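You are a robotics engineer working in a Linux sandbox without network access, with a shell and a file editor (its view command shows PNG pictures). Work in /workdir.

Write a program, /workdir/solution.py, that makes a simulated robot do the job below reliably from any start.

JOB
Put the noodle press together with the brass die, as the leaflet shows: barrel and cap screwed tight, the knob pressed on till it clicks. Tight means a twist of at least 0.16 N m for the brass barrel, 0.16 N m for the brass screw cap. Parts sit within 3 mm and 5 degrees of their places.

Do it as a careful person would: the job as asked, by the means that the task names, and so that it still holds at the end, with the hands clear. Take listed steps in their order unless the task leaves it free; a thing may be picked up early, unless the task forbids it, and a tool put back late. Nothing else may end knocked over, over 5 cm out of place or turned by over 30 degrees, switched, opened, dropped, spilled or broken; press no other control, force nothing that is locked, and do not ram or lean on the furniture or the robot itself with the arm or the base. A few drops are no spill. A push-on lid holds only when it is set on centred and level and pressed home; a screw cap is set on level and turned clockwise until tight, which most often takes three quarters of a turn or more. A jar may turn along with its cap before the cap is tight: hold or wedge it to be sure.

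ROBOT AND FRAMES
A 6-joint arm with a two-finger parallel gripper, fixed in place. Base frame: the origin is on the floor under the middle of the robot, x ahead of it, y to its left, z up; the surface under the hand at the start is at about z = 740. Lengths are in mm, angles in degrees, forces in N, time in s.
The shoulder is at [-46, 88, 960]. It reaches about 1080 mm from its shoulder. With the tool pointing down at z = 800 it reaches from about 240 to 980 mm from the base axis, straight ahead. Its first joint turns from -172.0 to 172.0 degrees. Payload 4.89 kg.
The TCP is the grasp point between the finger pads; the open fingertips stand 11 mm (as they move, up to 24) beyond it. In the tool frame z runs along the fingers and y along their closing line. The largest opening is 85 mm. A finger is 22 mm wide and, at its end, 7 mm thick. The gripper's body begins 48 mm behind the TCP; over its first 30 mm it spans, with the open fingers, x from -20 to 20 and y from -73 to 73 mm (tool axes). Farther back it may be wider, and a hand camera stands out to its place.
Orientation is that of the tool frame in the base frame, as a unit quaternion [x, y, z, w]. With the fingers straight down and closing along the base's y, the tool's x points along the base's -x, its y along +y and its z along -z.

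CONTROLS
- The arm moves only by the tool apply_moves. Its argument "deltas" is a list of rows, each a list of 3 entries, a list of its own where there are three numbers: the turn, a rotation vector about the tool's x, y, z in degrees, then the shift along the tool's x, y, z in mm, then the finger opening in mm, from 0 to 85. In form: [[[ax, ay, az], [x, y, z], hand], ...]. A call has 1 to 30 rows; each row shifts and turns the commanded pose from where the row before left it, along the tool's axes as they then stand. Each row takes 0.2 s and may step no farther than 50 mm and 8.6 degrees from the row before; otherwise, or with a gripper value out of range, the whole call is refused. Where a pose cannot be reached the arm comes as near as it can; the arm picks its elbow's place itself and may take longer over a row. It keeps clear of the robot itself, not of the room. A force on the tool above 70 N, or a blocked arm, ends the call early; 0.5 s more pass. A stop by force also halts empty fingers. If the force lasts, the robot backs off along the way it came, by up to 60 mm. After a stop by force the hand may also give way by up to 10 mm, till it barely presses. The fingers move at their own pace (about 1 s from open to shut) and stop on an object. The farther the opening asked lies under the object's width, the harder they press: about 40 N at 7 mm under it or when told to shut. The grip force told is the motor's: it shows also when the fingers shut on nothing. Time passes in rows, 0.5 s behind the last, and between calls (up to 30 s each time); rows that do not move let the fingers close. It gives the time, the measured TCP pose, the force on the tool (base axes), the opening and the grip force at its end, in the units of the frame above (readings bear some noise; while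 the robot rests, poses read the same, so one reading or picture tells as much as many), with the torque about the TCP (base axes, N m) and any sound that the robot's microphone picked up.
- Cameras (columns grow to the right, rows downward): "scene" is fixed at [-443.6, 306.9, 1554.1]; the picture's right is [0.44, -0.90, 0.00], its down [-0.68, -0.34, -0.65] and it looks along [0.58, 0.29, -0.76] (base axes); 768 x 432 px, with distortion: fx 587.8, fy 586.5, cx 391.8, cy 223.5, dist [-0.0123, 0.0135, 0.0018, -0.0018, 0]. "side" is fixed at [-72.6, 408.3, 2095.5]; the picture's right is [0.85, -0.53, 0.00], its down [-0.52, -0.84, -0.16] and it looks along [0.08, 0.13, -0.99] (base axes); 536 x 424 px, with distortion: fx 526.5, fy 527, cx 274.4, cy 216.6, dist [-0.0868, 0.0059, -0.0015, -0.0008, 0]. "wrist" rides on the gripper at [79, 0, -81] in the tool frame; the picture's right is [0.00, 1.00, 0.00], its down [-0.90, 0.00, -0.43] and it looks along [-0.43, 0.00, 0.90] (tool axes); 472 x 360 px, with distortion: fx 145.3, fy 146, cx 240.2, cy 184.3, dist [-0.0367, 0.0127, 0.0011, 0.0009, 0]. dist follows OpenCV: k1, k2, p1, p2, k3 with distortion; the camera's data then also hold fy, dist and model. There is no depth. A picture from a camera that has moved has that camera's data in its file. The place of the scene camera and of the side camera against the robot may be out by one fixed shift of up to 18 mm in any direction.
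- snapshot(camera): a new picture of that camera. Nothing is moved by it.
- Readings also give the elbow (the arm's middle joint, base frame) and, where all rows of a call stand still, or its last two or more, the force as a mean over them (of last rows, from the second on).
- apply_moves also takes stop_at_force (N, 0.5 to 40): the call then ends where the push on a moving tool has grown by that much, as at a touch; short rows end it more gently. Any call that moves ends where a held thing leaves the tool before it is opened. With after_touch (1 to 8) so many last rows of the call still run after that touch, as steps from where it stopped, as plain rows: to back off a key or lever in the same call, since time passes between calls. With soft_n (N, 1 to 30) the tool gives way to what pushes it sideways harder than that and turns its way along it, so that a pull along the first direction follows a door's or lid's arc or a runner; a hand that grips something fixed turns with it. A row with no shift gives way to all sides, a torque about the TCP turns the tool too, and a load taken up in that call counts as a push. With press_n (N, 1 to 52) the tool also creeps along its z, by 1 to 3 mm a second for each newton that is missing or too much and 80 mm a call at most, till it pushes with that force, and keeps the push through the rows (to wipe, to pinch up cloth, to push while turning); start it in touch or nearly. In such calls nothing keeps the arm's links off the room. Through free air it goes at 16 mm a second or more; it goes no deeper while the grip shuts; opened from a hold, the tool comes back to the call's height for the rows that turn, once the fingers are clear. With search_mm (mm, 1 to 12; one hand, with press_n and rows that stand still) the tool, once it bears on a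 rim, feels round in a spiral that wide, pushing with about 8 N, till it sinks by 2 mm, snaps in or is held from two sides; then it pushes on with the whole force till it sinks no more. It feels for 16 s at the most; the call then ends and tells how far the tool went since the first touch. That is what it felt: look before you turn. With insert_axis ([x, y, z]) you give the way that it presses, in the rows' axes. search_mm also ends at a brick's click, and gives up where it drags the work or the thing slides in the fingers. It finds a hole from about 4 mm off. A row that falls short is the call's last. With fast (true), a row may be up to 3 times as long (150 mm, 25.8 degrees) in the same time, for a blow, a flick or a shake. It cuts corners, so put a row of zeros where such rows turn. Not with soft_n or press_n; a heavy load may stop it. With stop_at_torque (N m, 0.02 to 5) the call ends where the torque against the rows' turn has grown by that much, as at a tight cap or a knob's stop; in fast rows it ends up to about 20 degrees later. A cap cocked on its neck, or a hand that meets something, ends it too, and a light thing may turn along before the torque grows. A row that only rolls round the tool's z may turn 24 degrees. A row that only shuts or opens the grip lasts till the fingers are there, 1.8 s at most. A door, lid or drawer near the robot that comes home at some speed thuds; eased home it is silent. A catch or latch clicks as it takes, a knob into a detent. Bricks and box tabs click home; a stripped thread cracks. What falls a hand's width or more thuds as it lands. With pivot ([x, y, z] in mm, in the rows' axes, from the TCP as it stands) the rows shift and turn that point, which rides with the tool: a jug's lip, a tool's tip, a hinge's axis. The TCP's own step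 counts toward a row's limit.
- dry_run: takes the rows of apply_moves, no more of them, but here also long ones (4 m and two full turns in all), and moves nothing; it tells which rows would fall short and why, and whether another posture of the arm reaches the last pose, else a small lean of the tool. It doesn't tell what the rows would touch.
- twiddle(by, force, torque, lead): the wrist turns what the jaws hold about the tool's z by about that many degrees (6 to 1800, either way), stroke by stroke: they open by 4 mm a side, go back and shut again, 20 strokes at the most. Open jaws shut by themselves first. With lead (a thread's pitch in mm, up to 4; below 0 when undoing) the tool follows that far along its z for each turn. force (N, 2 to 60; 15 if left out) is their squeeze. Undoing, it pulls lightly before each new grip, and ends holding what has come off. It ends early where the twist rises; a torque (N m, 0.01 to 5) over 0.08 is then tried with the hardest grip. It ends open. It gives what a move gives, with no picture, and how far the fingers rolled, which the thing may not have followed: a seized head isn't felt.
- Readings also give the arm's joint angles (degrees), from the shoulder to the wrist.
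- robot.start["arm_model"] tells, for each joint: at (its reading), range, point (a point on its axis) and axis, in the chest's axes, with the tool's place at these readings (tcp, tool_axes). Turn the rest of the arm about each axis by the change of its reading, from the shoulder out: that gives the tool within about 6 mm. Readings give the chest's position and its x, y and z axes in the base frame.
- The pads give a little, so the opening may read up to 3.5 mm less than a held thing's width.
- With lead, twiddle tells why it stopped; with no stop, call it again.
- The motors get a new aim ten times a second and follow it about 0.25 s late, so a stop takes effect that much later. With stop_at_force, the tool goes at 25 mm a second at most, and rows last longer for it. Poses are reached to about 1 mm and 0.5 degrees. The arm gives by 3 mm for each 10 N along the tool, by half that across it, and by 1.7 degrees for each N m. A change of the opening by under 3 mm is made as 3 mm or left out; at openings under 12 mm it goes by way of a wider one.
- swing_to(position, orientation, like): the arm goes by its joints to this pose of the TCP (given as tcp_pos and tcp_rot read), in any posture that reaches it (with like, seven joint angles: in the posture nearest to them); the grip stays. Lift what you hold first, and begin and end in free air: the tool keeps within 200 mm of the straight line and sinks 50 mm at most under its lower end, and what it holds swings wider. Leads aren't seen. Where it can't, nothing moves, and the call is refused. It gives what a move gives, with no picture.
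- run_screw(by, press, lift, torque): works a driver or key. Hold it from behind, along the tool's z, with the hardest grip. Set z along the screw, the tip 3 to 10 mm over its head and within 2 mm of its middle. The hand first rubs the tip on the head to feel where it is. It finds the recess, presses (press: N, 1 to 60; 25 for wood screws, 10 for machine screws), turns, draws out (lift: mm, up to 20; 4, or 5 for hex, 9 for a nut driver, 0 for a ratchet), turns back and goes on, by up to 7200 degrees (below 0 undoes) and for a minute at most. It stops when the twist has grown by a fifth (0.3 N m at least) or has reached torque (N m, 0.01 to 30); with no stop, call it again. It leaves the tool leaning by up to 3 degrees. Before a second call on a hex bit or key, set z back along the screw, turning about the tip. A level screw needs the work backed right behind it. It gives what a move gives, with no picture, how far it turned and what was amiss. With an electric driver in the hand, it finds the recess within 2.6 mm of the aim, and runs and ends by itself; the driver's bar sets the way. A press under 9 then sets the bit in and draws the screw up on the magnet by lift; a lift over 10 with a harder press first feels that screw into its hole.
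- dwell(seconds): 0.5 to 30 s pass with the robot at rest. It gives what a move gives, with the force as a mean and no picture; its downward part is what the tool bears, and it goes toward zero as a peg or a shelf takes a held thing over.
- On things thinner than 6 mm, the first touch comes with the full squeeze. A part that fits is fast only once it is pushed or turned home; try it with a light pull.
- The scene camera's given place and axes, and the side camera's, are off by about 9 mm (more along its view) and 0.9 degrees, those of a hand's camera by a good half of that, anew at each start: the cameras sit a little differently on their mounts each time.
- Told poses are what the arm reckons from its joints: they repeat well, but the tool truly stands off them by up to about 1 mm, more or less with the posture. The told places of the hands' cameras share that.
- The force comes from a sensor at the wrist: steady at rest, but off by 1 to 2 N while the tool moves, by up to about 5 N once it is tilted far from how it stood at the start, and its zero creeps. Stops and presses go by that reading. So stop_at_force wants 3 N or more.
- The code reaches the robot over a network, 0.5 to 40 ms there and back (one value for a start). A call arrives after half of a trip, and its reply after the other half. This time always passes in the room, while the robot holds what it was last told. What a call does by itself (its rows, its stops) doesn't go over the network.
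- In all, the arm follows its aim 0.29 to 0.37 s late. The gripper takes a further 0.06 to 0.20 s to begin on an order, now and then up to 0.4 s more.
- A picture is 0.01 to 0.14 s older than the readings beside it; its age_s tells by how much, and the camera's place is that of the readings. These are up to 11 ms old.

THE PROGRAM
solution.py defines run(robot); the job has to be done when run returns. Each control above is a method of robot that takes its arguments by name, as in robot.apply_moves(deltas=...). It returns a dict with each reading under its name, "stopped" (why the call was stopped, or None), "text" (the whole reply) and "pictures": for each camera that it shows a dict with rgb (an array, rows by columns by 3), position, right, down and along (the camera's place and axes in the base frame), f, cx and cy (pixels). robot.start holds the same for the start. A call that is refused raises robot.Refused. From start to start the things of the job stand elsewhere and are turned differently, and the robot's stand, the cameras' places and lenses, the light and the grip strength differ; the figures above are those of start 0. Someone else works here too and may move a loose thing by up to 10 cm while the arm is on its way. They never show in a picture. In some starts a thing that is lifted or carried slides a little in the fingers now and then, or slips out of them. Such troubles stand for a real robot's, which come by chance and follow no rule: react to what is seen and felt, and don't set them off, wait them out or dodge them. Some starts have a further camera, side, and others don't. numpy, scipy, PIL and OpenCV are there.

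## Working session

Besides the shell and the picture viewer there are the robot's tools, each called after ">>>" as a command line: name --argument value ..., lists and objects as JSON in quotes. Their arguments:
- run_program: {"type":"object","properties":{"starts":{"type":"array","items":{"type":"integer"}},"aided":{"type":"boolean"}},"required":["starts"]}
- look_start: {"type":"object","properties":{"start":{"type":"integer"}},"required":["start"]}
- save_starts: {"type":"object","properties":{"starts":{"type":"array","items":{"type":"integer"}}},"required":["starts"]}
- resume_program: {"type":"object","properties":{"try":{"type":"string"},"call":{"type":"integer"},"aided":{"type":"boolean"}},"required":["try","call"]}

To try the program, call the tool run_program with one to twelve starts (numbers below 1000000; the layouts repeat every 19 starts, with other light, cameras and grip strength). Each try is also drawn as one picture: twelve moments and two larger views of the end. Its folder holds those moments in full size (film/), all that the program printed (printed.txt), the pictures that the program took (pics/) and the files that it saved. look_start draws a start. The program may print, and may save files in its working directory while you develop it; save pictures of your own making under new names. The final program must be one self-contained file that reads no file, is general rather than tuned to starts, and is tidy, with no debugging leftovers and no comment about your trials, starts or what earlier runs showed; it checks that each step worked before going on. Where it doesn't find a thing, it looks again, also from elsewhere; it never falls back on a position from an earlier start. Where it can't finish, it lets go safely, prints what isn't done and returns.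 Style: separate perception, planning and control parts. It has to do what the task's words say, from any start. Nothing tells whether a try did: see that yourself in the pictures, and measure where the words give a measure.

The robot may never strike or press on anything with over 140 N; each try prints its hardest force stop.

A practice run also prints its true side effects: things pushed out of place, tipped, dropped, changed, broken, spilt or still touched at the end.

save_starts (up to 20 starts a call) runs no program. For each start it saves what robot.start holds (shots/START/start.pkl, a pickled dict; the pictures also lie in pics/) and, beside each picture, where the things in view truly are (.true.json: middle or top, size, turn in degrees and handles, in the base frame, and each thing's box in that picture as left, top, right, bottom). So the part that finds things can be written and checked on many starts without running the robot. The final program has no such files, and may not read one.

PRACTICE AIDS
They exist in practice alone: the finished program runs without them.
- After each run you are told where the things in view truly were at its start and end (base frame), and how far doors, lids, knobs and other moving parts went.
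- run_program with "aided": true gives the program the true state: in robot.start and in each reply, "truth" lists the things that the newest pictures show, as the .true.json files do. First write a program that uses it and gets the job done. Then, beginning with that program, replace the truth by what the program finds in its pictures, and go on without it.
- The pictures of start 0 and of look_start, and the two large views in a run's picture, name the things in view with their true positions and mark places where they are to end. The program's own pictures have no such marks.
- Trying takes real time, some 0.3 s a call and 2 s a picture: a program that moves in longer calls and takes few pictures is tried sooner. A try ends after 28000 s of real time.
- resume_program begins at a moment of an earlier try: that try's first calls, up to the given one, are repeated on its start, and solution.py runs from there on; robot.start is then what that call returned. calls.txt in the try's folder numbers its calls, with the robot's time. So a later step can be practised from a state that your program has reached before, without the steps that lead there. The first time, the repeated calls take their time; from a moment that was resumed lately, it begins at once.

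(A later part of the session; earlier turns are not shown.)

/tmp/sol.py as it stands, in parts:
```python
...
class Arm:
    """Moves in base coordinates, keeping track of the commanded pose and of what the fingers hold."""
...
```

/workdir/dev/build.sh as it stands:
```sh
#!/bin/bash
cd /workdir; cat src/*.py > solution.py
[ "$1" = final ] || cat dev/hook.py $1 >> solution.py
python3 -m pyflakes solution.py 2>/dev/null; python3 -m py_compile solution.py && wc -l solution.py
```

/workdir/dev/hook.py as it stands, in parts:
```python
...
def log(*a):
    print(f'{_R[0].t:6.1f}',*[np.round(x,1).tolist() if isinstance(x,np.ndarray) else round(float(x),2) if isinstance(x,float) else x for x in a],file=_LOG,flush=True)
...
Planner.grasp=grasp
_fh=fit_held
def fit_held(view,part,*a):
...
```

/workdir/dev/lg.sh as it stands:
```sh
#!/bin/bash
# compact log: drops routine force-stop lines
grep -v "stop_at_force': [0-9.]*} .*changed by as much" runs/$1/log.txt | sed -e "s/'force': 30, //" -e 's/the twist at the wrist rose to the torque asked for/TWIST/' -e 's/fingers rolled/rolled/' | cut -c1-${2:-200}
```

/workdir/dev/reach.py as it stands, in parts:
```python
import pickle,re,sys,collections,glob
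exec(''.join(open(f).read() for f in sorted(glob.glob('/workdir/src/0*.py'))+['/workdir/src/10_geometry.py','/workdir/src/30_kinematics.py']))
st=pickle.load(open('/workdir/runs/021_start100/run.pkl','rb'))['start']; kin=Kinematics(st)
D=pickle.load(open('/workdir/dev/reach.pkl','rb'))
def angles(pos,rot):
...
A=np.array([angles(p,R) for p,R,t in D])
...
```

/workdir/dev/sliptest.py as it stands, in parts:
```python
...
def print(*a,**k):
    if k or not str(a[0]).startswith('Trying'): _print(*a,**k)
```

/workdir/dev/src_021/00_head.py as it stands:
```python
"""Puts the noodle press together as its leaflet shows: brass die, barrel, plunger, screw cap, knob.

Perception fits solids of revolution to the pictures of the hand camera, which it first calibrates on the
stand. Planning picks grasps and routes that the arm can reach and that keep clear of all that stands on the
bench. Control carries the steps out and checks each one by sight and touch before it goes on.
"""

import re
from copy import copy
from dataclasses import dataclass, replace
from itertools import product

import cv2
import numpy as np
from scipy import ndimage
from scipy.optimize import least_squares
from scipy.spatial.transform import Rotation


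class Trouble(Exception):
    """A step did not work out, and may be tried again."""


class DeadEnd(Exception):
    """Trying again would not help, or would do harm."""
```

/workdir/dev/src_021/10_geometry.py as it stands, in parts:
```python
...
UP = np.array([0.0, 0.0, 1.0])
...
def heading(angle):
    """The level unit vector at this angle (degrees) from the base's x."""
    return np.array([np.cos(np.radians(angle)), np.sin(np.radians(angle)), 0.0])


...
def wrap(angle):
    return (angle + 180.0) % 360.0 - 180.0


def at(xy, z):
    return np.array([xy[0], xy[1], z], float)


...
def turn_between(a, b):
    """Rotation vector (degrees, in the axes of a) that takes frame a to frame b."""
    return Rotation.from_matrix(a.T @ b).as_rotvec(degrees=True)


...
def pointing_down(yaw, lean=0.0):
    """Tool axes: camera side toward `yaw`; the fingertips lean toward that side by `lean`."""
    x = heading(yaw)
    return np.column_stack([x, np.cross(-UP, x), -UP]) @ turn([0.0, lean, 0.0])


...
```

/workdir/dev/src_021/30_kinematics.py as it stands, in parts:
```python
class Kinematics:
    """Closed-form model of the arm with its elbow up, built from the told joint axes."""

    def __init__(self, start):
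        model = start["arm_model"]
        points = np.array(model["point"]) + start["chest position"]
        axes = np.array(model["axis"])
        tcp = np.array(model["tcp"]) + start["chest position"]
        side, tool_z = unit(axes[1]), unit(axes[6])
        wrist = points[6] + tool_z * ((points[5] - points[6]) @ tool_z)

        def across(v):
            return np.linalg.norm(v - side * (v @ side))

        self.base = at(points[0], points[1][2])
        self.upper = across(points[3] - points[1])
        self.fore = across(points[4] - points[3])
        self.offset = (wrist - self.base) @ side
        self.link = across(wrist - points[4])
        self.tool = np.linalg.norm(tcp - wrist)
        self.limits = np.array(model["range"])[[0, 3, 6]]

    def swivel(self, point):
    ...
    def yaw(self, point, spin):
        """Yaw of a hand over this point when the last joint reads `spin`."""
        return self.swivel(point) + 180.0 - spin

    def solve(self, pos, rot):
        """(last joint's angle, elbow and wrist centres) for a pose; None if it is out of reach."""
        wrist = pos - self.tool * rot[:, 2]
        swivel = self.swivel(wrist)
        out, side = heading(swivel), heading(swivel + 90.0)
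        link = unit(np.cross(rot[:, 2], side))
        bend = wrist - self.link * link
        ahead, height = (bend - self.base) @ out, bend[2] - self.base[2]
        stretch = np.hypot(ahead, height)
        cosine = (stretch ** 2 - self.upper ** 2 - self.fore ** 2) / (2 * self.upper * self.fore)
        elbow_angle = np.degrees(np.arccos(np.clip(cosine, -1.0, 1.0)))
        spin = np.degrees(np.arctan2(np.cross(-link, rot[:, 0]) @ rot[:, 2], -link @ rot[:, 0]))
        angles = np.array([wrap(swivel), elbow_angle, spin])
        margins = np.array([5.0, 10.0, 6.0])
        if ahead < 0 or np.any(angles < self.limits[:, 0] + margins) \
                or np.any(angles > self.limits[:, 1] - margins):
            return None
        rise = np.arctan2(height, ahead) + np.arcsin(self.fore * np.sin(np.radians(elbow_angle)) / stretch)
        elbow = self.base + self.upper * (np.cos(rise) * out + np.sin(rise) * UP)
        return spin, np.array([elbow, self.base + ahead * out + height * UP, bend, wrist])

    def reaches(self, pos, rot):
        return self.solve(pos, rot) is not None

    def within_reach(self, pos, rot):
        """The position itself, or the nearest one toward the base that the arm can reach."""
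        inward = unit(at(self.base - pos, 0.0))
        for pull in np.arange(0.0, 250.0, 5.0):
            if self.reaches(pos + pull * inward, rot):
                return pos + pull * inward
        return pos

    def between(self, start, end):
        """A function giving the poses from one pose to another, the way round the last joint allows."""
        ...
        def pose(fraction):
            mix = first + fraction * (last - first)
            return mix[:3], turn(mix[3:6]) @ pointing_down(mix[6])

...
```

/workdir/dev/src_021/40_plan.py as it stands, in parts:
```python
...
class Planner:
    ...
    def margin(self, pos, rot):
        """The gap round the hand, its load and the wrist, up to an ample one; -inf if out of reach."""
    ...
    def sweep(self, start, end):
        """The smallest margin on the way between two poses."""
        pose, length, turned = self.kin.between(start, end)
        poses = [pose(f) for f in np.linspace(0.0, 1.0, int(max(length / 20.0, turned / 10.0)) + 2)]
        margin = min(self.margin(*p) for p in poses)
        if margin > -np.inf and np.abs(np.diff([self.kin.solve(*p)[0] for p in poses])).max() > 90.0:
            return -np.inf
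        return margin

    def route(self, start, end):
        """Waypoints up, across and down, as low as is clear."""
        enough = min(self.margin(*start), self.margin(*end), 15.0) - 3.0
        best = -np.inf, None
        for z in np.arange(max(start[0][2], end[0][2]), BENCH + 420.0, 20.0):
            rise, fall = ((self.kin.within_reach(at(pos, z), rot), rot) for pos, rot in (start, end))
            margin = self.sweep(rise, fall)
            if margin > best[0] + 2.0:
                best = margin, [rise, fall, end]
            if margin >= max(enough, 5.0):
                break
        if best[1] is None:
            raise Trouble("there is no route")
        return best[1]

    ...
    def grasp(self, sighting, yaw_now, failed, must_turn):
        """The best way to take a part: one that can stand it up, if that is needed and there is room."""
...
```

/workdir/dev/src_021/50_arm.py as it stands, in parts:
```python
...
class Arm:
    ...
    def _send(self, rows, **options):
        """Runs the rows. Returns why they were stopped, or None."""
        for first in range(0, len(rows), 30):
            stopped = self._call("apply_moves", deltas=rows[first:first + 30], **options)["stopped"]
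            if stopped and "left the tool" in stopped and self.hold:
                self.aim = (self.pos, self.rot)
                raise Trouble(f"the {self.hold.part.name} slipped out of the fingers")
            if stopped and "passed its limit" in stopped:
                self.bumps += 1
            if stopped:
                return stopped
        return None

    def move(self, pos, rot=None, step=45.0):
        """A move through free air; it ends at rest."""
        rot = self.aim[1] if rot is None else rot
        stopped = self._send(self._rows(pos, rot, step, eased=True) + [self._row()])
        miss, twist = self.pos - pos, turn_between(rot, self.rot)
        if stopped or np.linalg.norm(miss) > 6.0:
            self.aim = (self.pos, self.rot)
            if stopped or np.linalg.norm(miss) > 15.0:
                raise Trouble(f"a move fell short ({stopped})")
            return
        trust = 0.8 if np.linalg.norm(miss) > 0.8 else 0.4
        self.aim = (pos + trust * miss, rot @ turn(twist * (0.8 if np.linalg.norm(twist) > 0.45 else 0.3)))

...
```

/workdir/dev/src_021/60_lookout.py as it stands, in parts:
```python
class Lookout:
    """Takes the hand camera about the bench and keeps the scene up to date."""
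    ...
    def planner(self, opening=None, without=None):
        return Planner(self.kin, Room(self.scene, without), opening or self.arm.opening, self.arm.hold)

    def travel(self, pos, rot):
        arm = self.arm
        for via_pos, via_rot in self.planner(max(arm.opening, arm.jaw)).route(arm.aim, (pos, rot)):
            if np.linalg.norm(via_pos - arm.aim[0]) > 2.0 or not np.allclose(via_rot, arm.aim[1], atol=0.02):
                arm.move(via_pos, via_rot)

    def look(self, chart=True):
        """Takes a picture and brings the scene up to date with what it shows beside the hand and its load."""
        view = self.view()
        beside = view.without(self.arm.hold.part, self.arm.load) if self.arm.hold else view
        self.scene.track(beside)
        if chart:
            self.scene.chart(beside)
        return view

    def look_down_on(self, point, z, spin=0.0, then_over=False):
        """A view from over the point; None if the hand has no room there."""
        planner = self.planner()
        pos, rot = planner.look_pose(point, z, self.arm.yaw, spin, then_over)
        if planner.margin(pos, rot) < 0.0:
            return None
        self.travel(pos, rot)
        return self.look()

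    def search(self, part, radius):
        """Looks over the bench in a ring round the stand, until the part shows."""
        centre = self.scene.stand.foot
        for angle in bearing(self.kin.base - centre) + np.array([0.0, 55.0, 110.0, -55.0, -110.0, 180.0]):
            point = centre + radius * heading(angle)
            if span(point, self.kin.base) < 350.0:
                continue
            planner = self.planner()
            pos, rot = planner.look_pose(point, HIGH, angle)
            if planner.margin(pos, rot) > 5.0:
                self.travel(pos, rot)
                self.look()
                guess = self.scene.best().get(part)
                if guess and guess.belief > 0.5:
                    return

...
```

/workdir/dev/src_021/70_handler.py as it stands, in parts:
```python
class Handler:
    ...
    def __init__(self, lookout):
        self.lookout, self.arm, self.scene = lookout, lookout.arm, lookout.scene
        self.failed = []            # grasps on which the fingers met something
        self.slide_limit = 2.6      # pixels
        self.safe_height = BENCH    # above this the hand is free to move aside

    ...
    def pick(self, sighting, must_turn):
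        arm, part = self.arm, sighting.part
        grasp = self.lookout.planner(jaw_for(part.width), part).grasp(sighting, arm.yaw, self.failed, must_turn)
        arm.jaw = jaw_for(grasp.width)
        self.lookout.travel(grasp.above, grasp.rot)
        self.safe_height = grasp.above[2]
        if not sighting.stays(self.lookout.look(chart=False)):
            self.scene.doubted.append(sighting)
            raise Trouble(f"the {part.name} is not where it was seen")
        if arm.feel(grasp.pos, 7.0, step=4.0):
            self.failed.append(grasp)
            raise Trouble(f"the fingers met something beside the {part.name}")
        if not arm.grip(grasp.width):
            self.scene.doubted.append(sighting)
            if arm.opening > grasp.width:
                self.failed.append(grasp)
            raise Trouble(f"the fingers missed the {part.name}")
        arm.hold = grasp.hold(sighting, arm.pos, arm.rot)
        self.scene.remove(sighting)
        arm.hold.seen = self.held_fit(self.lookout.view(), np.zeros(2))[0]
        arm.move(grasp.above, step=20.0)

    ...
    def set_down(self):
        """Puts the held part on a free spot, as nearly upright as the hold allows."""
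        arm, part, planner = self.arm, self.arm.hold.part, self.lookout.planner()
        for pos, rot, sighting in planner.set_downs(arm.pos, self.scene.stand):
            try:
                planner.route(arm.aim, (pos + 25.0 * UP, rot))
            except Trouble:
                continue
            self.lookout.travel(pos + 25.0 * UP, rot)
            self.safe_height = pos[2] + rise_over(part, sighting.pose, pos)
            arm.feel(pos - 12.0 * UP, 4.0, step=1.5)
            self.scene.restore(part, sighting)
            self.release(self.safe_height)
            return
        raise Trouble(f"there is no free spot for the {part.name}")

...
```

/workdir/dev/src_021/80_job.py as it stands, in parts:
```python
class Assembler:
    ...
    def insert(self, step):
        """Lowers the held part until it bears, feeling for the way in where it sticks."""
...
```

```bash
cd /workdir; python3 - <<'E'
import sys; sys.path.insert(0,'dev'); from ed import *
sub('src/00_head.py','''class DeadEnd(Exception):''','''class NoWay(Trouble):
    """The arm cannot get to a pose."""


class DeadEnd(Exception):''')
sub('src/30_kinematics.py','''told joint axes."""

    def __init__''','''told joint axes."""

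    # The robot's body stands behind the shoulder: at these swivels the upper arm may rise to these angles.
    SWIVELS, RISES = (-95.0, 60.0, 119.0), (106.0, 106.0, 86.0)
    SIDEWAYS = 54.0     # leaning farther toward the arm's plane, the hand camera meets the wrist

    def __init__''')
sub('src/30_kinematics.py','''        self.limits = np.array(model["range"])[[0, 3, 6]]
''','''        self.limits = np.array(model["range"])[[3, 6]] + np.outer([10.0, 6.0], [1.0, -1.0])
''')
between('src/30_kinematics.py','''        angles = np.array([wrap(swivel)''','''        return spin, np.array([elbow''','''        rise = np.arctan2(height, ahead) + np.arcsin(self.fore * np.sin(np.radians(elbow_angle)) / stretch)
        in_range = all(low < angle < high for angle, (low, high) in zip((elbow_angle, spin), self.limits))
        meets_itself = np.degrees(rise) > np.interp(swivel, self.SWIVELS, self.RISES, -np.inf, -np.inf) \\
            or rot[:, 2] @ side < -np.sin(np.radians(self.SIDEWAYS))
        if ahead < 0 or meets_itself or not in_range:
            return None
        elbow = self.base + self.upper * (np.cos(rise) * out + np.sin(rise) * UP)
''')
sub('src/30_kinematics.py','''or the nearest one toward the base that the arm can reach."""''','''or the nearest one toward or away from the base that the arm can reach."""''')
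sub('src/30_kinematics.py','''for pull in np.arange(0.0, 250.0, 5.0):''','''for pull in sorted(range(-100, 250, 5), key=abs):''')
sub('src/40_plan.py','''np.linspace(0.0, 1.0, int(max(length / 20.0, turned / 10.0)) + 2)]''','''np.linspace(0.0, 1.0, int(max(length / 20.0, turned / 10.0)) + 3)[1:]]''')
sub('src/40_plan.py','''raise Trouble("there is no route")''','''raise NoWay("there is no route")''')
sub('src/50_arm.py','''            if stopped or np.linalg.norm(miss) > 15.0:
                raise Trouble(f"a move fell short ({stopped})")
            return
''','''            if stopped:
                raise Trouble(f"a move was stopped ({stopped})")
            if np.linalg.norm(miss) > 15.0:
                raise NoWay("a move fell short")
            return
''')
between('src/60_lookout.py','''    def travel(self''','''    def look(self''','''    def travel(self, pos, rot):
        """Goes to the pose by a clear route. Returns whether it got there."""
        arm = self.arm
        try:
            for via_pos, via_rot in self.planner(max(arm.opening, arm.jaw)).route(arm.aim, (pos, rot)):
                if np.linalg.norm(via_pos - arm.aim[0]) > 2.0 or not np.allclose(via_rot, arm.aim[1], atol=0.02):
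                    arm.move(via_pos, via_rot)
        except NoWay:
            return False
        return np.linalg.norm(arm.pos - pos) < 6.0 and np.linalg.norm(turn_between(rot, arm.rot)) < 3.0

''')
sub('src/60_lookout.py','''        if planner.margin(pos, rot) < 0.0:
            return None
        self.travel(pos, rot)
        return self.look()
''','''        return self.look() if planner.margin(pos, rot) >= 0.0 and self.travel(pos, rot) else None
''')
sub('src/60_lookout.py','''            if planner.margin(pos, rot) > 5.0:
                self.travel(pos, rot)
''','''            if planner.margin(pos, rot) > 5.0 and self.travel(pos, rot):
''')
sub('src/70_handler.py','''        self.lookout.travel(grasp.above, grasp.rot)
''','''        if not self.lookout.travel(grasp.above, grasp.rot):
            self.failed.append(grasp)
            raise Trouble(f"the hand did not get to the {part.name}")
''')
sub('src/70_handler.py','''            try:
                planner.route(arm.aim, (pos + 25.0 * UP, rot))
            except Trouble:
                continue
            self.lookout.travel(pos + 25.0 * UP, rot)
''','''            if not self.lookout.travel(pos + 25.0 * UP, rot):
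                continue
''')
sub('src/70_handler.py','''# grasps on which the fingers met something''','''# grasps that the hand did not get to, or on which it met something''')
E
cat src/30_kinematics.py | sed -n 1,68p; cat > dev/t81.py <<'E'
import sys; sys.path.insert(0,'dev')
from reach import *
ok=np.array([kin.reaches(p,R) for p,R,t in D])
print('bad accepted',(ok&bad).sum(),'good refused',(~ok&~bad).sum())
for i in np.flatnonzero(ok&bad): print(A[i].round(),D[i][2][:100])
for z in (800,890,985,1062,1160):
    print(z,[(b,[r for r in range(300,1100,10) if kin.reaches(at(r*heading(b),z),pointing_down(kin.yaw(r*heading(b),0)))][:1]) for b in (0,45,70,90,105,120,128)])
E
python3 dev/t81.py
```

```text
class Kinematics:
    """Closed-form model of the arm with its elbow up, built from the told joint axes."""

    # The robot's body stands behind the shoulder: at these swivels the upper arm may rise to these angles.
    SWIVELS, RISES = (-95.0, 60.0, 119.0), (106.0, 106.0, 86.0)
    SIDEWAYS = 54.0     # leaning farther toward the arm's plane, the hand camera meets the wrist

    def __init__(self, start):
        model = start["arm_model"]
        points = np.array(model["point"]) + start["chest position"]
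        axes = np.array(model["axis"])
        tcp = np.array(model["tcp"]) + start["chest position"]
        side, tool_z = unit(axes[1]), unit(axes[6])
        wrist = points[6] + tool_z * ((points[5] - points[6]) @ tool_z)

        def across(v):
            return np.linalg.norm(v - side * (v @ side))

        self.base = at(points[0], points[1][2])
        self.upper = across(points[3] - points[1])
        self.fore = across(points[4] - points[3])
        self.offset = (wrist - self.base) @ side
        self.link = across(wrist - points[4])
        self.tool = np.linalg.norm(tcp - wrist)
        self.limits = np.array(model["range"])[[3, 6]] + np.outer([10.0, 6.0], [1.0, -1.0])

    def swivel(self, point):
        """Angle of the first joint that puts the wrist over this point."""
        distance = max(span(point, self.base), self.offset + 1.0)
        return bearing(point - self.base) - np.degrees(np.arcsin(self.offset / distance))

    def yaw(self, point, spin):
        """Yaw of a hand over this point when the last joint reads `spin`."""
        return self.swivel(point) + 180.0 - spin

    def solve(self, pos, rot):
        """(last joint's angle, elbow and wrist centres) for a pose; None if it is out of reach."""
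        wrist = pos - self.tool * rot[:, 2]
        swivel = self.swivel(wrist)
        out, side = heading(swivel), heading(swivel + 90.0)
        link = unit(np.cross(rot[:, 2], side))
        bend = wrist - self.link * link
        ahead, height = (bend - self.base) @ out, bend[2] - self.base[2]
        stretch = np.hypot(ahead, height)
        cosine = (stretch ** 2 - self.upper ** 2 - self.fore ** 2) / (2 * self.upper * self.fore)
        elbow_angle = np.degrees(np.arccos(np.clip(cosine, -1.0, 1.0)))
        spin = np.degrees(np.arctan2(np.cross(-link, rot[:, 0]) @ rot[:, 2], -link @ rot[:, 0]))
        rise = np.arctan2(height, ahead) + np.arcsin(self.fore * np.sin(np.radians(elbow_angle)) / stretch)
        in_range = all(low < angle < high for angle, (low, high) in zip((elbow_angle, spin), self.limits))
        meets_itself = np.degrees(rise) > np.interp(swivel, self.SWIVELS, self.RISES, -np.inf, -np.inf) \
            or rot[:, 2] @ side < -np.sin(np.radians(self.SIDEWAYS))
        if ahead < 0 or meets_itself or not in_range:
            return None
        elbow = self.base + self.upper * (np.cos(rise) * out + np.sin(rise) * UP)
        return spin, np.array([elbow, self.base + ahead * out + height * UP, bend, wrist])

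    def reaches(self, pos, rot):
        return self.solve(pos, rot) is not None

    def within_reach(self, pos, rot):
        """The position itself, or the nearest one toward or away from the base that the arm can reach."""
        inward = unit(at(self.base - pos, 0.0))
        for pull in sorted(range(-100, 250, 5), key=abs):
            if self.reaches(pos + pull * inward, rot):
                return pos + pull * inward
        return pos

    def between(self, start, end):
bad accepted 2 good refused 258
[  74.   26.   51.  -13.  142. -161.] would fall short: row 9 (row 9: joint 6 at its end (1 is at the shoulder); short by 17.0 mm and 18.0
[   0.   40.   82.   -6.  132. -162.] would fall short: row 9 (row 9: joint 6 at its end (1 is at the shoulder); short by 18.0 mm and 18.0
800 [(0, [360]), (45, [340]), (70, [320]), (90, [300]), (105, [300]), (120, [300]), (128, [300])]
890 [(0, [390]), (45, [370]), (70, [340]), (90, [360]), (105, [370]), (120, [400]), (128, [410])]
985 [(0, [440]), (45, [420]), (70, [390]), (90, [410]), (105, [430]), (120, [460]), (128, [470])]
1062 [(0, [460]), (45, [440]), (70, [410]), (90, [440]), (105, [460]), (120, [480]), (128, [500])]
1160 [(0, [460]), (45, [440]), (70, [420]), (90, [450]), (105, [470]), (120, [490]), (128, [500])]
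```

```bash
cd /workdir; python3 - <<'E'
import sys; sys.path.insert(0,'dev'); from ed import *
sub('dev/hook.py','''_fh=fit_held''','''_mv=Arm.move
def move(s,pos,rot=None,step=45.0):
    r=s.aim[1] if rot is None else rot
    try: _mv(s,pos,rot,step)
    finally:
        d,a=np.linalg.norm(s.pos-pos),np.linalg.norm(turn_between(r,s.rot))
        if d>3 or a>1.5: log('   MISS','/'.join(_ctx),d,a,np.array(pos),re.findall(r'out of reach.*',_R[0].reply['text']))
Arm.move=move
_tv=Lookout.travel
def travel(s,pos,rot):
    r=_tv(s,pos,rot)
    if not r: log('   NOWAY','/'.join(_ctx),np.array(pos))
    return r
Lookout.travel=travel
_fh=fit_held''')
E
dev/build.sh; cat dev/sliptest.py
```

```text
1778 solution.py


# every part is let fall once, from about its carrying height, on the way to the stand; lying parts are first taken end-on
_once=set()
def first(*k):
    if k in _once: return False
    _once.add(k); return True
_bring=Assembler.bring
def bring(self,step):
    arm,lo=self.arm,self.lookout
    if first('drop',step.part.name):
        rng=np.random.default_rng(int(abs(arm.pos[0]*arm.pos[1])*1000))
        z=max(arm.hold.tool_at((BENCH+step.clear+14)*UP,arm.rot)[2],LOW)
        arm.rise_to(z)
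        way=at(self.scene.stand.foot-arm.pos,0); way*=rng.uniform(0,1)*max(0,1-130/np.linalg.norm(way))
        rot=arm.aim[1]@turn([0,rng.uniform(-12,12),0])
        if lo.planner().sweep(arm.aim,(arm.aim[0]+way,rot))>0: arm.move(arm.aim[0]+way,rot)
        arm.set_jaw(arm.hold.width+6); log('SABOTAGE drop',step.part.name,arm.pos); arm.set_jaw(0)
        raise Trouble('test slip')
    _bring(self,step)
Assembler.bring=bring
_gr2=Planner.grasp
def grasp(s,sighting,*a):
    if abs(sighting.slope)!=90 and first('end',sighting.part.name):
        g=max(s.end_grasps(sighting),key=lambda g:g.margin-.1*abs(abs(g.lean)-10))
        if g.margin>0: log('FORCED END',sighting.part.name,sighting.slope,g.lean); return g
    return _gr2(s,sighting,*a)
Planner.grasp=grasp
_print=print
def print(*a,**k):
    if k or not str(a[0]).startswith('Trying'): _print(*a,**k)
```

>>> run_program --starts '[114,124,125,126,127,128,129,130,131,132,133,134]'

```text
start 114: the program ran to its end; ended at 673 s after 249 calls; force stops 0; side effects: none; picture: runs/031_start114/film.png
truly, at the start (base frame, mm): press stand middle [8.0, 659.0, 781.0], turned 98.0 degrees; brass noodle die middle [-111.0, 538.0, 745.0], turned 77.0 degrees; plunger middle [154.0, 582.0, 794.0], turned 55.0 degrees; brass barrel middle [-186.0, 743.0, 768.0], turned -98.0 degrees; brass screw cap middle [18.0, 487.0, 747.0], turned 57.0 degrees; red knob middle [282.0, 558.0, 755.0], turned -11.0 degrees; long green strip middle [368.0, 640.0, 764.0], turned 90.0 degrees; long green strip middle [404.0, 640.0, 764.0], turned 90.0 degrees; long green strip middle [440.0, 640.0, 764.0], turned 90.0 degrees
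truly, at the end (base frame, mm): press stand middle [8.0, 659.0, 781.0], turned 94.0 degrees; brass noodle die middle [8.0, 659.0, 823.0], turned 63.0 degrees; plunger middle [8.0, 660.0, 882.0], turned 69.0 degrees; brass barrel middle [8.0, 659.0, 856.0], turned 88.0 degrees; brass screw cap middle [8.0, 659.0, 892.0], turned 58.0 degrees; red knob middle [8.0, 660.0, 939.0], turned 26.0 degrees; noodle press leaflet middle [112.0, 891.0, 873.0], turned -2.0 degrees; steel ribbon die middle [-170.0, 645.0, 745.0], turned 0.0 degrees
Trying again: the plunger slipped out of the fingers.
Trying again: the plunger slipped out of the fingers.
The noodle press is put together.

start 124: the program ran to its end; ended at 536 s after 186 calls; force stops 0; side effects: none; picture: runs/031_start124/film.png
truly, at the start (base frame, mm): press stand middle [81.0, 739.0, 781.0], turned -75.0 degrees; brass noodle die middle [-68.0, 585.0, 745.0], turned 146.0 degrees; plunger middle [44.0, 601.0, 794.0], turned -94.0 degrees; brass barrel middle [-84.0, 786.0, 768.0], turned 57.0 degrees; brass screw cap middle [249.0, 720.0, 747.0], turned 62.0 degrees; red knob middle [169.0, 610.0, 755.0], turned -17.0 degrees
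truly, at the end (base frame, mm): press stand middle [81.0, 738.0, 781.0], turned -78.0 degrees; brass noodle die middle [81.0, 738.0, 823.0], turned 133.0 degrees; plunger middle [81.0, 738.0, 882.0], turned -100.0 degrees; brass barrel middle [81.0, 738.0, 856.0], turned -81.0 degrees; brass screw cap middle [81.0, 738.0, 892.0], turned 75.0 degrees; red knob middle [81.0, 738.0, 939.0], turned -7.0 degrees; noodle press leaflet middle [87.0, 952.0, 873.0], turned 1.0 degrees; steel ribbon die middle [-170.0, 695.0, 745.0], turned 0.0 degrees; long green strip middle [368.0, 690.0, 764.0], turned 90.0 degrees
The noodle press is put together.

start 125: the program ran to its end; ended at 523 s after 171 calls; force stops 0; side effects: none; picture: runs/031_start125/film.png
truly, at the start (base frame, mm): press stand middle [111.0, 839.0, 781.0], turned -27.0 degrees; brass noodle die middle [-2.0, 695.0, 745.0], turned -88.0 degrees; plunger middle [319.0, 823.0, 794.0], turned -110.0 degrees; brass barrel middle [-44.0, 875.0, 768.0], turned -75.0 degrees; brass screw cap middle [99.0, 601.0, 747.0], turned -47.0 degrees; red knob middle [266.0, 675.0, 755.0], turned -103.0 degrees; steel ribbon die middle [-120.0, 795.0, 745.0], turned 0.0 degrees
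truly, at the end (base frame, mm): press stand middle [111.0, 839.0, 781.0], turned -31.0 degrees; brass noodle die middle [110.0, 839.0, 823.0], turned -127.0 degrees; plunger middle [111.0, 839.0, 882.0], turned -81.0 degrees; brass barrel middle [111.0, 839.0, 856.0], turned 162.0 degrees; brass screw cap middle [111.0, 839.0, 892.0], turned -100.0 degrees; red knob middle [111.0, 839.0, 939.0], turned -148.0 degrees; noodle press leaflet middle [130.0, 1101.0, 873.0], turned 0.0 degrees; steel ribbon die middle [-120.0, 795.0, 745.0], turned 0.0 degrees; long green strip middle [418.0, 790.0, 764.0], turned 90.0 degrees
The noodle press is put together.

start 126: the program ran to its end; ended at 510 s after 171 calls; force stops 0; side effects: none; picture: runs/031_start126/film.png
truly, at the start (base frame, mm): press stand middle [491.0, 449.0, 781.0], turned -45.0 degrees; brass noodle die middle [437.0, 612.0, 745.0], turned -142.0 degrees; plunger middle [602.0, 343.0, 794.0], turned -111.0 degrees; brass barrel middle [400.0, 321.0, 768.0], turned -64.0 degrees; brass screw cap middle [342.0, 476.0, 747.0], turned 38.0 degrees; red knob middle [644.0, 283.0, 755.0], turned -108.0 degrees; steel ribbon die middle [336.0, 576.0, 745.0], turned -45.0 degrees
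truly, at the end (base frame, mm): press stand middle [491.0, 449.0, 781.0], turned -49.0 degrees; brass noodle die middle [490.0, 449.0, 823.0], turned -159.0 degrees; plunger middle [491.0, 449.0, 882.0], turned -105.0 degrees; brass barrel middle [491.0, 449.0, 856.0], turned 160.0 degrees; brass screw cap middle [491.0, 449.0, 892.0], turned 26.0 degrees; red knob middle [491.0, 449.0, 939.0], turned -88.0 degrees; noodle press leaflet middle [667.0, 625.0, 873.0], turned -45.0 degrees; steel ribbon die middle [336.0, 576.0, 745.0], turned -45.0 degrees
The noodle press is put together.

start 127: the program ran to its end; ended at 506 s after 170 calls; force stops 0; side effects: none; picture: runs/031_start127/film.png
truly, at the start (base frame, mm): press stand middle [-2.0, 738.0, 781.0], turned -68.0 degrees; brass noodle die middle [-177.0, 827.0, 745.0], turned 68.0 degrees; plunger middle [174.0, 661.0, 794.0], turned 119.0 degrees; brass barrel middle [-10.0, 560.0, 768.0], turned 149.0 degrees; brass screw cap middle [172.0, 833.0, 747.0], turned -9.0 degrees; red knob middle [-154.0, 568.0, 755.0], turned -28.0 degrees; long green strip middle [318.0, 690.0, 764.0], turned 90.0 degrees; long green strip middle [354.0, 690.0, 764.0], turned 90.0 degrees; long green strip middle [390.0, 690.0, 764.0], turned 90.0 degrees
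truly, at the end (base frame, mm): press stand middle [-3.0, 736.0, 781.0], turned -72.0 degrees; brass noodle die middle [-3.0, 736.0, 823.0], turned -29.0 degrees; plunger middle [-3.0, 737.0, 882.0], turned 125.0 degrees; brass barrel middle [-3.0, 736.0, 856.0], turned -171.0 degrees; brass screw cap middle [-3.0, 736.0, 892.0], turned -38.0 degrees; red knob middle [-3.0, 737.0, 939.0], turned -42.0 degrees; noodle press leaflet middle [-7.0, 1010.0, 873.0], turned -6.0 degrees; steel ribbon die middle [-220.0, 695.0, 745.0], turned 0.0 degrees
The noodle press is put together.

start 128: the program ran to its end; ended at 573 s after 216 calls; force stops 0; side effects: none; picture: runs/031_start128/film.png
truly, at the start (base frame, mm): press stand middle [437.0, 480.0, 781.0], turned -30.0 degrees; brass noodle die middle [233.0, 554.0, 745.0], turned 116.0 degrees; plunger middle [399.0, 282.0, 794.0], turned -97.0 degrees; brass barrel middle [381.0, 649.0, 768.0], turned -101.0 degrees; brass screw cap middle [549.0, 353.0, 747.0], turned 49.0 degrees; red knob middle [280.0, 417.0, 755.0], turned 11.0 degrees; long green strip middle [677.0, 228.0, 764.0], turned 45.0 degrees; long green strip middle [703.0, 202.0, 764.0], turned 45.0 degrees; long green strip middle [728.0, 177.0, 764.0], turned 45.0 degrees
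truly, at the end (base frame, mm): press stand middle [437.0, 480.0, 781.0], turned -33.0 degrees; brass noodle die middle [437.0, 480.0, 823.0], turned 83.0 degrees; plunger middle [437.0, 480.0, 882.0], turned -85.0 degrees; brass barrel middle [437.0, 480.0, 856.0], turned -83.0 degrees; brass screw cap middle [437.0, 480.0, 892.0], turned 69.0 degrees; red knob middle [437.0, 480.0, 939.0], turned 4.0 degrees; noodle press leaflet middle [699.0, 578.0, 873.0], turned -41.0 degrees; steel ribbon die middle [301.0, 612.0, 745.0], turned -45.0 degrees
The noodle press is put together.

start 129: the program ran to its end; ended at 807 s after 330 calls; force stops 0; side effects: none; picture: runs/031_start129/film.png
truly, at the start (base frame, mm): press stand middle [-17.0, 691.0, 781.0], turned 160.0 degrees; brass noodle die middle [-149.0, 714.0, 745.0], turned 170.0 degrees; plunger middle [134.0, 769.0, 794.0], turned 142.0 degrees; brass barrel middle [195.0, 640.0, 768.0], turned -78.0 degrees; brass screw cap middle [241.0, 753.0, 747.0], turned 85.0 degrees; red knob middle [272.0, 600.0, 755.0], turned 177.0 degrees; steel ribbon die middle [-170.0, 645.0, 745.0], turned 0.0 degrees
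truly, at the end (base frame, mm): press stand middle [-16.0, 691.0, 781.0], turned 148.0 degrees; brass noodle die middle [-16.0, 691.0, 823.0], turned -162.0 degrees; plunger middle [-16.0, 691.0, 882.0], turned 96.0 degrees; brass barrel middle [-16.0, 691.0, 856.0], turned 70.0 degrees; brass screw cap middle [-16.0, 691.0, 892.0], turned 102.0 degrees; red knob middle [-16.0, 691.0, 939.0], turned -114.0 degrees; noodle press leaflet middle [82.0, 937.0, 873.0], turned 7.0 degrees; steel ribbon die middle [-170.0, 645.0, 745.0], turned 0.0 degrees
Trying again: the barrel slid in the fingers.
Trying again: the barrel slipped out of the fingers.
Trying again: the plunger slipped out of the fingers.
Trying again: the plunger slipped out of the fingers.
Trying again: the fingers missed the plunger.
Trying again: the knob slipped out of the fingers.
The noodle press is put together.

start 130: the program ran to its end; ended at 673 s after 261 calls; force stops 0; side effects: press die was dropped, not set down; press plunger was dropped, not set down; picture: runs/031_start130/film.png
truly, at the start (base frame, mm): press stand middle [98.0, 664.0, 781.0], turned -158.0 degrees; brass noodle die middle [-129.0, 861.0, 745.0], turned -164.0 degrees; plunger middle [275.0, 762.0, 794.0], turned -54.0 degrees; brass barrel middle [58.0, 822.0, 768.0], turned -93.0 degrees; brass screw cap middle [165.0, 800.0, 747.0], turned 88.0 degrees; red knob middle [328.0, 690.0, 755.0], turned 158.0 degrees; long green strip middle [418.0, 690.0, 764.0], turned 90.0 degrees; long green strip middle [454.0, 690.0, 764.0], turned 90.0 degrees
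truly, at the end (base frame, mm): press stand middle [98.0, 664.0, 781.0], turned -163.0 degrees; brass noodle die middle [97.0, 664.0, 823.0], turned 51.0 degrees; plunger middle [98.0, 664.0, 882.0], turned -9.0 degrees; brass barrel middle [98.0, 664.0, 856.0], turned 146.0 degrees; brass screw cap middle [98.0, 664.0, 892.0], turned 88.0 degrees; red knob middle [98.0, 664.0, 939.0], turned 174.0 degrees; steel ribbon die middle [-120.0, 695.0, 745.0], turned 0.0 degrees; noodle press leaflet middle [183.0, 991.0, 873.0], turned -8.0 degrees; long green strip middle [418.0, 690.0, 764.0], turned 90.0 degrees
Trying again: the brass die slipped out of the fingers.
Trying again: the plunger is not where it was seen.
Trying again: the plunger slipped out of the fingers.
The noodle press is put together.

start 131: the program ran to its end; ended at 526 s after 186 calls; force stops 0; side effects: none; picture: runs/031_start131/film.png
truly, at the start (base frame, mm): press stand middle [194.0, 678.0, 781.0], turned 96.0 degrees; brass noodle die middle [-15.0, 719.0, 745.0], turned 95.0 degrees; plunger middle [38.0, 455.0, 794.0], turned 123.0 degrees; brass barrel middle [-148.0, 757.0, 768.0], turned 87.0 degrees; brass screw cap middle [127.0, 469.0, 747.0], turned 150.0 degrees; red knob middle [361.0, 644.0, 755.0], turned 95.0 degrees; long green strip middle [454.0, 640.0, 764.0], turned 90.0 degrees; long green strip middle [418.0, 640.0, 764.0], turned 90.0 degrees; long green strip middle [490.0, 640.0, 764.0], turned 90.0 degrees; slotted pan middle [650.0, 640.0, 754.0], turned 0.0 degrees
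truly, at the end (base frame, mm): press stand middle [194.0, 678.0, 781.0], turned 92.0 degrees; brass noodle die middle [194.0, 679.0, 823.0], turned 75.0 degrees; plunger middle [194.0, 679.0, 882.0], turned 112.0 degrees; brass barrel middle [194.0, 678.0, 856.0], turned -135.0 degrees; brass screw cap middle [194.0, 678.0, 892.0], turned 154.0 degrees; red knob middle [194.0, 679.0, 939.0], turned 139.0 degrees; noodle press leaflet middle [124.0, 927.0, 873.0], turned -10.0 degrees; long green strip middle [418.0, 640.0, 764.0], turned 90.0 degrees; long green strip middle [454.0, 640.0, 764.0], turned 90.0 degrees; long green strip middle [490.0, 640.0, 764.0], turned 90.0 degrees
The noodle press is put together.

start 132: the program ran to its end; ended at 558 s after 185 calls; force stops 0; side effects: none; picture: runs/031_start132/film.png
truly, at the start (base frame, mm): press stand middle [617.0, 130.0, 781.0], turned -74.0 degrees; brass noodle die middle [563.0, 293.0, 745.0], turned -173.0 degrees; plunger middle [727.0, -23.0, 794.0], turned -33.0 degrees; brass barrel middle [772.0, 228.0, 768.0], turned 131.0 degrees; brass screw cap middle [759.0, 96.0, 747.0], turned -44.0 degrees; red knob middle [587.0, -11.0, 755.0], turned -130.0 degrees
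truly, at the end (base frame, mm): press stand middle [617.0, 130.0, 781.0], turned -77.0 degrees; brass noodle die middle [617.0, 130.0, 823.0], turned 168.0 degrees; plunger middle [617.0, 130.0, 882.0], turned -25.0 degrees; brass barrel middle [617.0, 130.0, 856.0], turned 163.0 degrees; brass screw cap middle [617.0, 130.0, 892.0], turned -52.0 degrees; red knob middle [617.0, 130.0, 939.0], turned -115.0 degrees; steel ribbon die middle [695.0, 320.0, 745.0], turned -90.0 degrees; noodle press leaflet middle [964.0, 117.0, 873.0], turned -87.0 degrees
The noodle press is put together.

start 133: the program ran to its end; ended at 215 s after 102 calls; force stops 0; side effects: none; picture: runs/031_start133/film.png
truly, at the start (base frame, mm): press stand middle [8.0, 659.0, 781.0], turned 98.0 degrees; brass noodle die middle [-111.0, 538.0, 745.0], turned 77.0 degrees; plunger middle [154.0, 582.0, 794.0], turned 55.0 degrees; brass barrel middle [-186.0, 743.0, 768.0], turned -98.0 degrees; brass screw cap middle [18.0, 487.0, 747.0], turned 57.0 degrees; red knob middle [282.0, 558.0, 755.0], turned -11.0 degrees; long green strip middle [368.0, 640.0, 764.0], turned 90.0 degrees; long green strip middle [404.0, 640.0, 764.0], turned 90.0 degrees; long green strip middle [440.0, 640.0, 764.0], turned 90.0 degrees; noodle press leaflet middle [112.0, 891.0, 873.0], turned -2.0 degrees; slotted pan middle [600.0, 640.0, 754.0], turned 0.0 degrees
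truly, at the end (base frame, mm): press stand middle [6.0, 659.0, 781.0], turned 97.0 degrees; brass noodle die middle [6.0, 659.0, 823.0], turned 70.0 degrees; plunger middle [154.0, 582.0, 794.0], turned 55.0 degrees; brass barrel middle [6.0, 659.0, 860.0], turned -128.0 degrees; brass screw cap middle [18.0, 487.0, 747.0], turned 57.0 degrees; red knob middle [282.0, 558.0, 755.0], turned -11.0 degrees; noodle press leaflet middle [112.0, 891.0, 873.0], turned -2.0 degrees; steel ribbon die middle [-170.0, 645.0, 745.0], turned 0.0 degrees
Trying again: the barrel does not go in.
Stopped: the barrel is stuck. Not fitted: barrel, plunger, cap, knob.

start 134: the program ran to its end; ended at 550 s after 186 calls; force stops 0; side effects: none; picture: runs/031_start134/film.png
truly, at the start (base frame, mm): press stand middle [-7.0, 781.0, 781.0], turned 12.0 degrees; brass noodle die middle [126.0, 673.0, 745.0], turned -88.0 degrees; plunger middle [297.0, 678.0, 794.0], turned 6.0 degrees; brass barrel middle [-78.0, 572.0, 768.0], turned -103.0 degrees; brass screw cap middle [130.0, 582.0, 747.0], turned -56.0 degrees; red knob middle [320.0, 830.0, 755.0], turned -144.0 degrees; steel ribbon die middle [-170.0, 745.0, 745.0], turned 0.0 degrees
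truly, at the end (base frame, mm): press stand middle [-8.0, 781.0, 781.0], turned 8.0 degrees; brass noodle die middle [-8.0, 781.0, 823.0], turned -78.0 degrees; plunger middle [-8.0, 781.0, 882.0], turned 24.0 degrees; brass barrel middle [-8.0, 781.0, 856.0], turned 85.0 degrees; brass screw cap middle [-8.0, 781.0, 892.0], turned -40.0 degrees; red knob middle [-8.0, 781.0, 939.0], turned 148.0 degrees; noodle press leaflet middle [44.0, 1051.0, 873.0], turned -6.0 degrees; steel ribbon die middle [-170.0, 745.0, 745.0], turned 0.0 degrees
The noodle press is put together.
```

```bash
cd /workdir; tail -22 runs/031_start133/log.txt | cut -c1-260; echo; dev/lg.sh 031_start130 230 | head -48; grep -h "MISS\|NOWAY" runs/031_*/log.txt | cut -c1-200 | awk '{print $2,$3,$4,$5}' | sort | uniq -c | sort -rn | head -30
```

```text
  85.7    # 43 apply_moves {'stop_at_force': 5.0} [7.7, 659.2, 852.0] F [0.0, -0.8, 1.5] Tz 0.01 o 0.0 stopped in row 4: the force on the tool changed by as much a []
  86.8 press_home #44 p14 brass die 87.6 88.0
  92.5 locate #48 p15 barrel -3.3 [-186.1, 743.6, 261.6] 0.94 None
 108.5 pick #55 p17 50.8 [51.5, -0.0, 6.5] pitch -93.31 spin -162.8
 125.0    # 58 apply_moves {'stop_at_force': 4.0} [-222.3, 751.2, 775.9] F [0.1, 0.4, -2.2] Tz -0.02 o 50.8 stopped in row 20: the force on the tool changed by as much  []
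 128.4 set_down #60 p17 [-222.3, 750.4, 834.5] -3.3 [-231.5, 739.1, 51.8]
 133.0 locate #63 p18 barrel -3.3 [-232.6, 742.2, 51.2] 0.93 None
 147.4 pick #70 p20 50.8 [41.2, 0.0, 40.1] pitch -53.93 spin 34.8
 157.5    # 73 apply_moves {'stop_at_force': 4.0} [-194.3, 772.3, 798.1] F [-1.7, -3.8, -2.0] Tz 0.05 o 50.8 stopped in row 20: the force on the tool changed by as much  []
 161.1 set_down #75 p20 [-193.8, 771.9, 850.6] 90.0 [-191.5, 779.1, 139.1]
 165.7 locate #78 p21 barrel 90.0 [-190.9, 779.5, 139.1] 1.0 None
 177.3 pick #85 p23 50.8 [-0.1, 0.0, 61.2] pitch -0.06 spin 0.1
 185.2 bring #90 p25 [8.2, 659.4, 740.0] None held None
 188.5    # 91 apply_moves {'stop_at_force': 6.0} [8.1, 658.9, 886.6] F [-0.4, 0.0, -2.1] Tz 0.02 o 50.8 stopped in row 10: the force on the tool changed by as much  []
 195.8    # 92 apply_moves {'press_n': 8.0, 'search_mm': 4.0} [7.8, 658.1, 886.5] F [-0.8, 3.9, -4.4] Tz -0.02 o 50.8 stopped in row 10: it sank and bears again, or is held from  []
 197.1    # 93 apply_moves {'stop_at_force': 6.0} [8.0, 658.4, 886.4] F [0.2, -0.1, -2.2] Tz -0.01 o 50.8 stopped in row 4: the force on the tool changed by as much a []
 203.3    # 94 apply_moves {'press_n': 8.0, 'search_mm': 4.0} [5.7, 660.2, 886.8] F [0.6, -2.9, -3.9] Tz 0.01 o 50.8 stopped in row 10: it sank and bears again, or is held from  []
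 204.5    # 95 apply_moves {'stop_at_force': 6.0} [6.0, 659.8, 886.6] F [1.8, -3.8, -2.3] Tz -0.02 o 50.8 stopped in row 3: the force on the tool changed by as much a []
 204.5 assemble/insert #95 p25 TROUBLE Trouble the barrel does not go in
 206.8    # 97 apply_moves {'stop_at_force': 6.0} [5.8, 661.0, 887.0] F [-0.1, -0.9, -2.7] Tz -0.02 o 50.8 stopped in row 5: the force on the tool changed by as much a []
 211.0 assemble/clear_hand #100 p25 TROUBLE DeadEnd the barrel is stuck
 214.6 cpu 29.99

  29.1 get_bearings #18 p9 [-0.1, -3.6, 5.9, -0.4, 0.2, -0.2] [98.0, 664.2, 740.0] None {'stand': 0.98, 'cap': 0.97, 'brass die': 0.9, 'barrel': 0.89, 'knob': 0.89, 'plunger': 0.46}
  47.4 locate #21 p10 brass die 90.0 [-129.7, 860.9, 0.0] 0.96 None
  56.7 pick #28 p12 43.7 [-0.3, -0.0, 25.9] pitch 0.0 spin -89.9
  62.2    # 30 apply_moves {} [107.5, 746.7, 890.1] F [0.7, -0.9, 0.5] Tz 0.0 o 31.3 stopped in row 15: the held thing left the tool; the command ['heard: thud']
  62.2    MISS assemble/bring 12.39 5.25 [118.3, 740.6, 890.0] []
  62.2 assemble/bring #30 p12 TROUBLE Trouble the brass die slipped out of the fingers
  68.8 search #35 p13 brass die 180.0
  75.3 locate #38 p14 brass die 90.0 [15.6, 744.1, 0.0] 1.0 None
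  87.5 pick #45 p16 44.1 [0.6, -0.0, 26.4] pitch -0.08 spin -9.9
  95.3 bring #50 p18 [98.1, 664.2, 740.0] None held None
  99.6 insert #51 p18 78.4 [98.5, 665.0, 844.8]
 113.1    # 58 apply_moves {'press_n': 15.0} [97.8, 664.5, 851.4] F [-0.3, -3.8, 16.0] Tz 0.01 o 0.0  []
 114.1    MISS assemble/seat/press_home 4.0 0.05 [97.8, 664.5, 855.4] []
 116.6 press_home #61 p18 brass die 87.1 88.0
 122.2 locate #65 p19 barrel -3.3 [58.7, 821.1, 266.7] 0.98 None
 136.2 pick #72 p21 50.8 [-52.2, -0.0, 5.7] pitch 93.46 spin -6.1
 151.8 set_down #77 p21 [14.0, 810.1, 834.0] -3.3 [18.1, 824.2, -106.4]
 155.7 locate #80 p22 barrel -3.3 [18.1, 824.5, -106.5] 0.97 None
 170.2 pick #87 p24 50.8 [-39.2, -0.0, 42.4] pitch 50.02 spin 9.3
 184.8 set_down #92 p24 [-27.5, 786.5, 850.3] 90.0 [-21.9, 784.2, -39.9]
 190.3 locate #95 p25 barrel 90.0 [-20.4, 784.2, -39.9] 0.92 None
 201.9 pick #102 p27 50.8 [0.1, -0.0, 61.5] pitch 0.08 spin 0.3
 209.5 bring #107 p29 [98.0, 664.1, 740.0] None held None
 213.4 insert #108 p29 82.8 [98.8, 664.3, 884.3]
 266.9    # 109 twiddle {'by': 720.0, 'torque': 0.24, 'lead': 1.7} [98.5, 664.3, 881.4] F [0.7, -1.0, 1.2] Tz 0.01 o 64.5  ['rolled: 720.0']
 305.7    # 110 twiddle {'by': 720.0, 'torque': 0.24, 'lead': 1.7} [98.6, 664.1, 880.1] F [0.9, -0.9, 0.6] Tz 0.0 o 64.0 TWIST ['rolled: 352.0']
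 316.3 press_home #117 p29 barrel 152.0 153.0
 324.6 locate #124 p31 plunger 90.0 [-119.3, 695.5, 0.0] 0.79 None
 328.8 assemble/pick #127 p32 TROUBLE Trouble the plunger is not where it was seen
 335.1 locate #131 p33 plunger 90.0 [275.1, 761.7, 0.0] 1.0 None
 347.7 pick #138 p35 12.0 [-0.1, -0.0, 104.5] pitch 0.13 spin 0.2
 349.4    # 139 apply_moves {} [274.8, 761.9, 1011.7] F [0.2, -1.4, 1.3] Tz 0.0 o 0.0 stopped in row 7: the held thing left the tool; the commande ['heard: thud']
 349.4 assemble/bring #139 p35 TROUBLE Trouble the plunger slipped out of the fingers
 358.7 search #146 p37 plunger 180.0
 364.6 locate #149 p38 plunger -9.4 [380.4, 698.9, 304.9] 0.78 None
 364.6    grasp margin 8.0 lean 0 roll 0.0 END
 377.2 pick #156 p40 14.7 [-0.8, 5.3, 33.0] pitch 57.97 spin 20.4
 392.4 set_down #162 p40 [217.2, 599.9, 821.1] -9.4 [258.0, 584.1, -21.4]
 396.3 locate #165 p41 plunger -9.4 [251.8, 577.0, 344.7] 0.82 None
 411.6 pick #172 p43 12.0 [51.1, 0.0, 51.8] pitch -57.96 spin 51.3
 425.6 set_down #177 p43 [241.2, 541.4, 884.3] 90.0 [258.0, 544.1, 121.8]
 431.3 locate #180 p44 plunger 90.0 [257.8, 544.4, 121.8] 1.0 None
 442.5 pick #187 p46 12.0 [0.4, 0.0, 104.0] pitch -0.04 spin 0.0
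 450.4    held p48 [-5.8, 2.7] 1.68 None
 450.4 bring #192 p48 [97.6, 664.0, 740.0] None held None
 462.4    # 194 apply_moves {'press_n': 12.0, 'search_mm': 4.0} [98.3, 662.9, 935.6] F [0.6, 1.4, 2.9] Tz 0.01 o 12.0  []
 464.0 insert #195 p48 88.0 [98.5, 663.3, 932.0]
 480.6    # 202 apply_moves {'press_n': 15.0} [98.3, 664.0, 959.3] F [0.9, -2.1, 15.2] Tz 0.02 o 0.0  []
      3 MISS assemble/seat/press_home 4.0 0.09
      2 MISS assemble/seat/press_home 4.0 0.16
      2 MISS assemble/seat/press_home 4.0 0.11
      2 MISS assemble/seat/press_home 4.0 0.05
      1 MISS assemble/set_down 4.84 7.82
      1 MISS assemble/seat/press_home 4.16 0.72
      1 MISS assemble/seat/press_home 4.02 0.62
      1 MISS assemble/seat/press_home 4.0 1.41
      1 MISS assemble/seat/press_home 4.0 0.27
      1 MISS assemble/seat/press_home 4.0 0.26
      1 MISS assemble/seat/press_home 4.0 0.25
      1 MISS assemble/seat/press_home 4.0 0.21
      1 MISS assemble/seat/press_home 4.0 0.2
      1 MISS assemble/seat/press_home 4.0 0.19
      1 MISS assemble/seat/press_home 4.0 0.18
      1 MISS assemble/seat/press_home 4.0 0.17
      1 MISS assemble/seat/press_home 4.0 0.06
      1 MISS assemble/seat/press_home 4.0 0.04
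      1 MISS assemble/seat/press_home 4.0 0.0
      1 MISS assemble/seat/press_home 3.94 0.66
      1 MISS assemble/seat/press_home 3.91 0.65
      1 MISS assemble/seat/press_home 3.91 0.53
      1 MISS assemble/seat/press_home 3.91 0.51
      1 MISS assemble/seat/press_home 3.91 0.3
      1 MISS assemble/seat/press_home 3.9 0.52
      1 MISS assemble/seat/press_home 3.9 0.45
      1 MISS assemble/seat/press_home 3.9 0.18
      1 MISS assemble/seat/press_home 3.9 0.14
      1 MISS assemble/seat/press_home 3.9 0.09
      1 MISS assemble/seat/press_home 3.81 0.5
```

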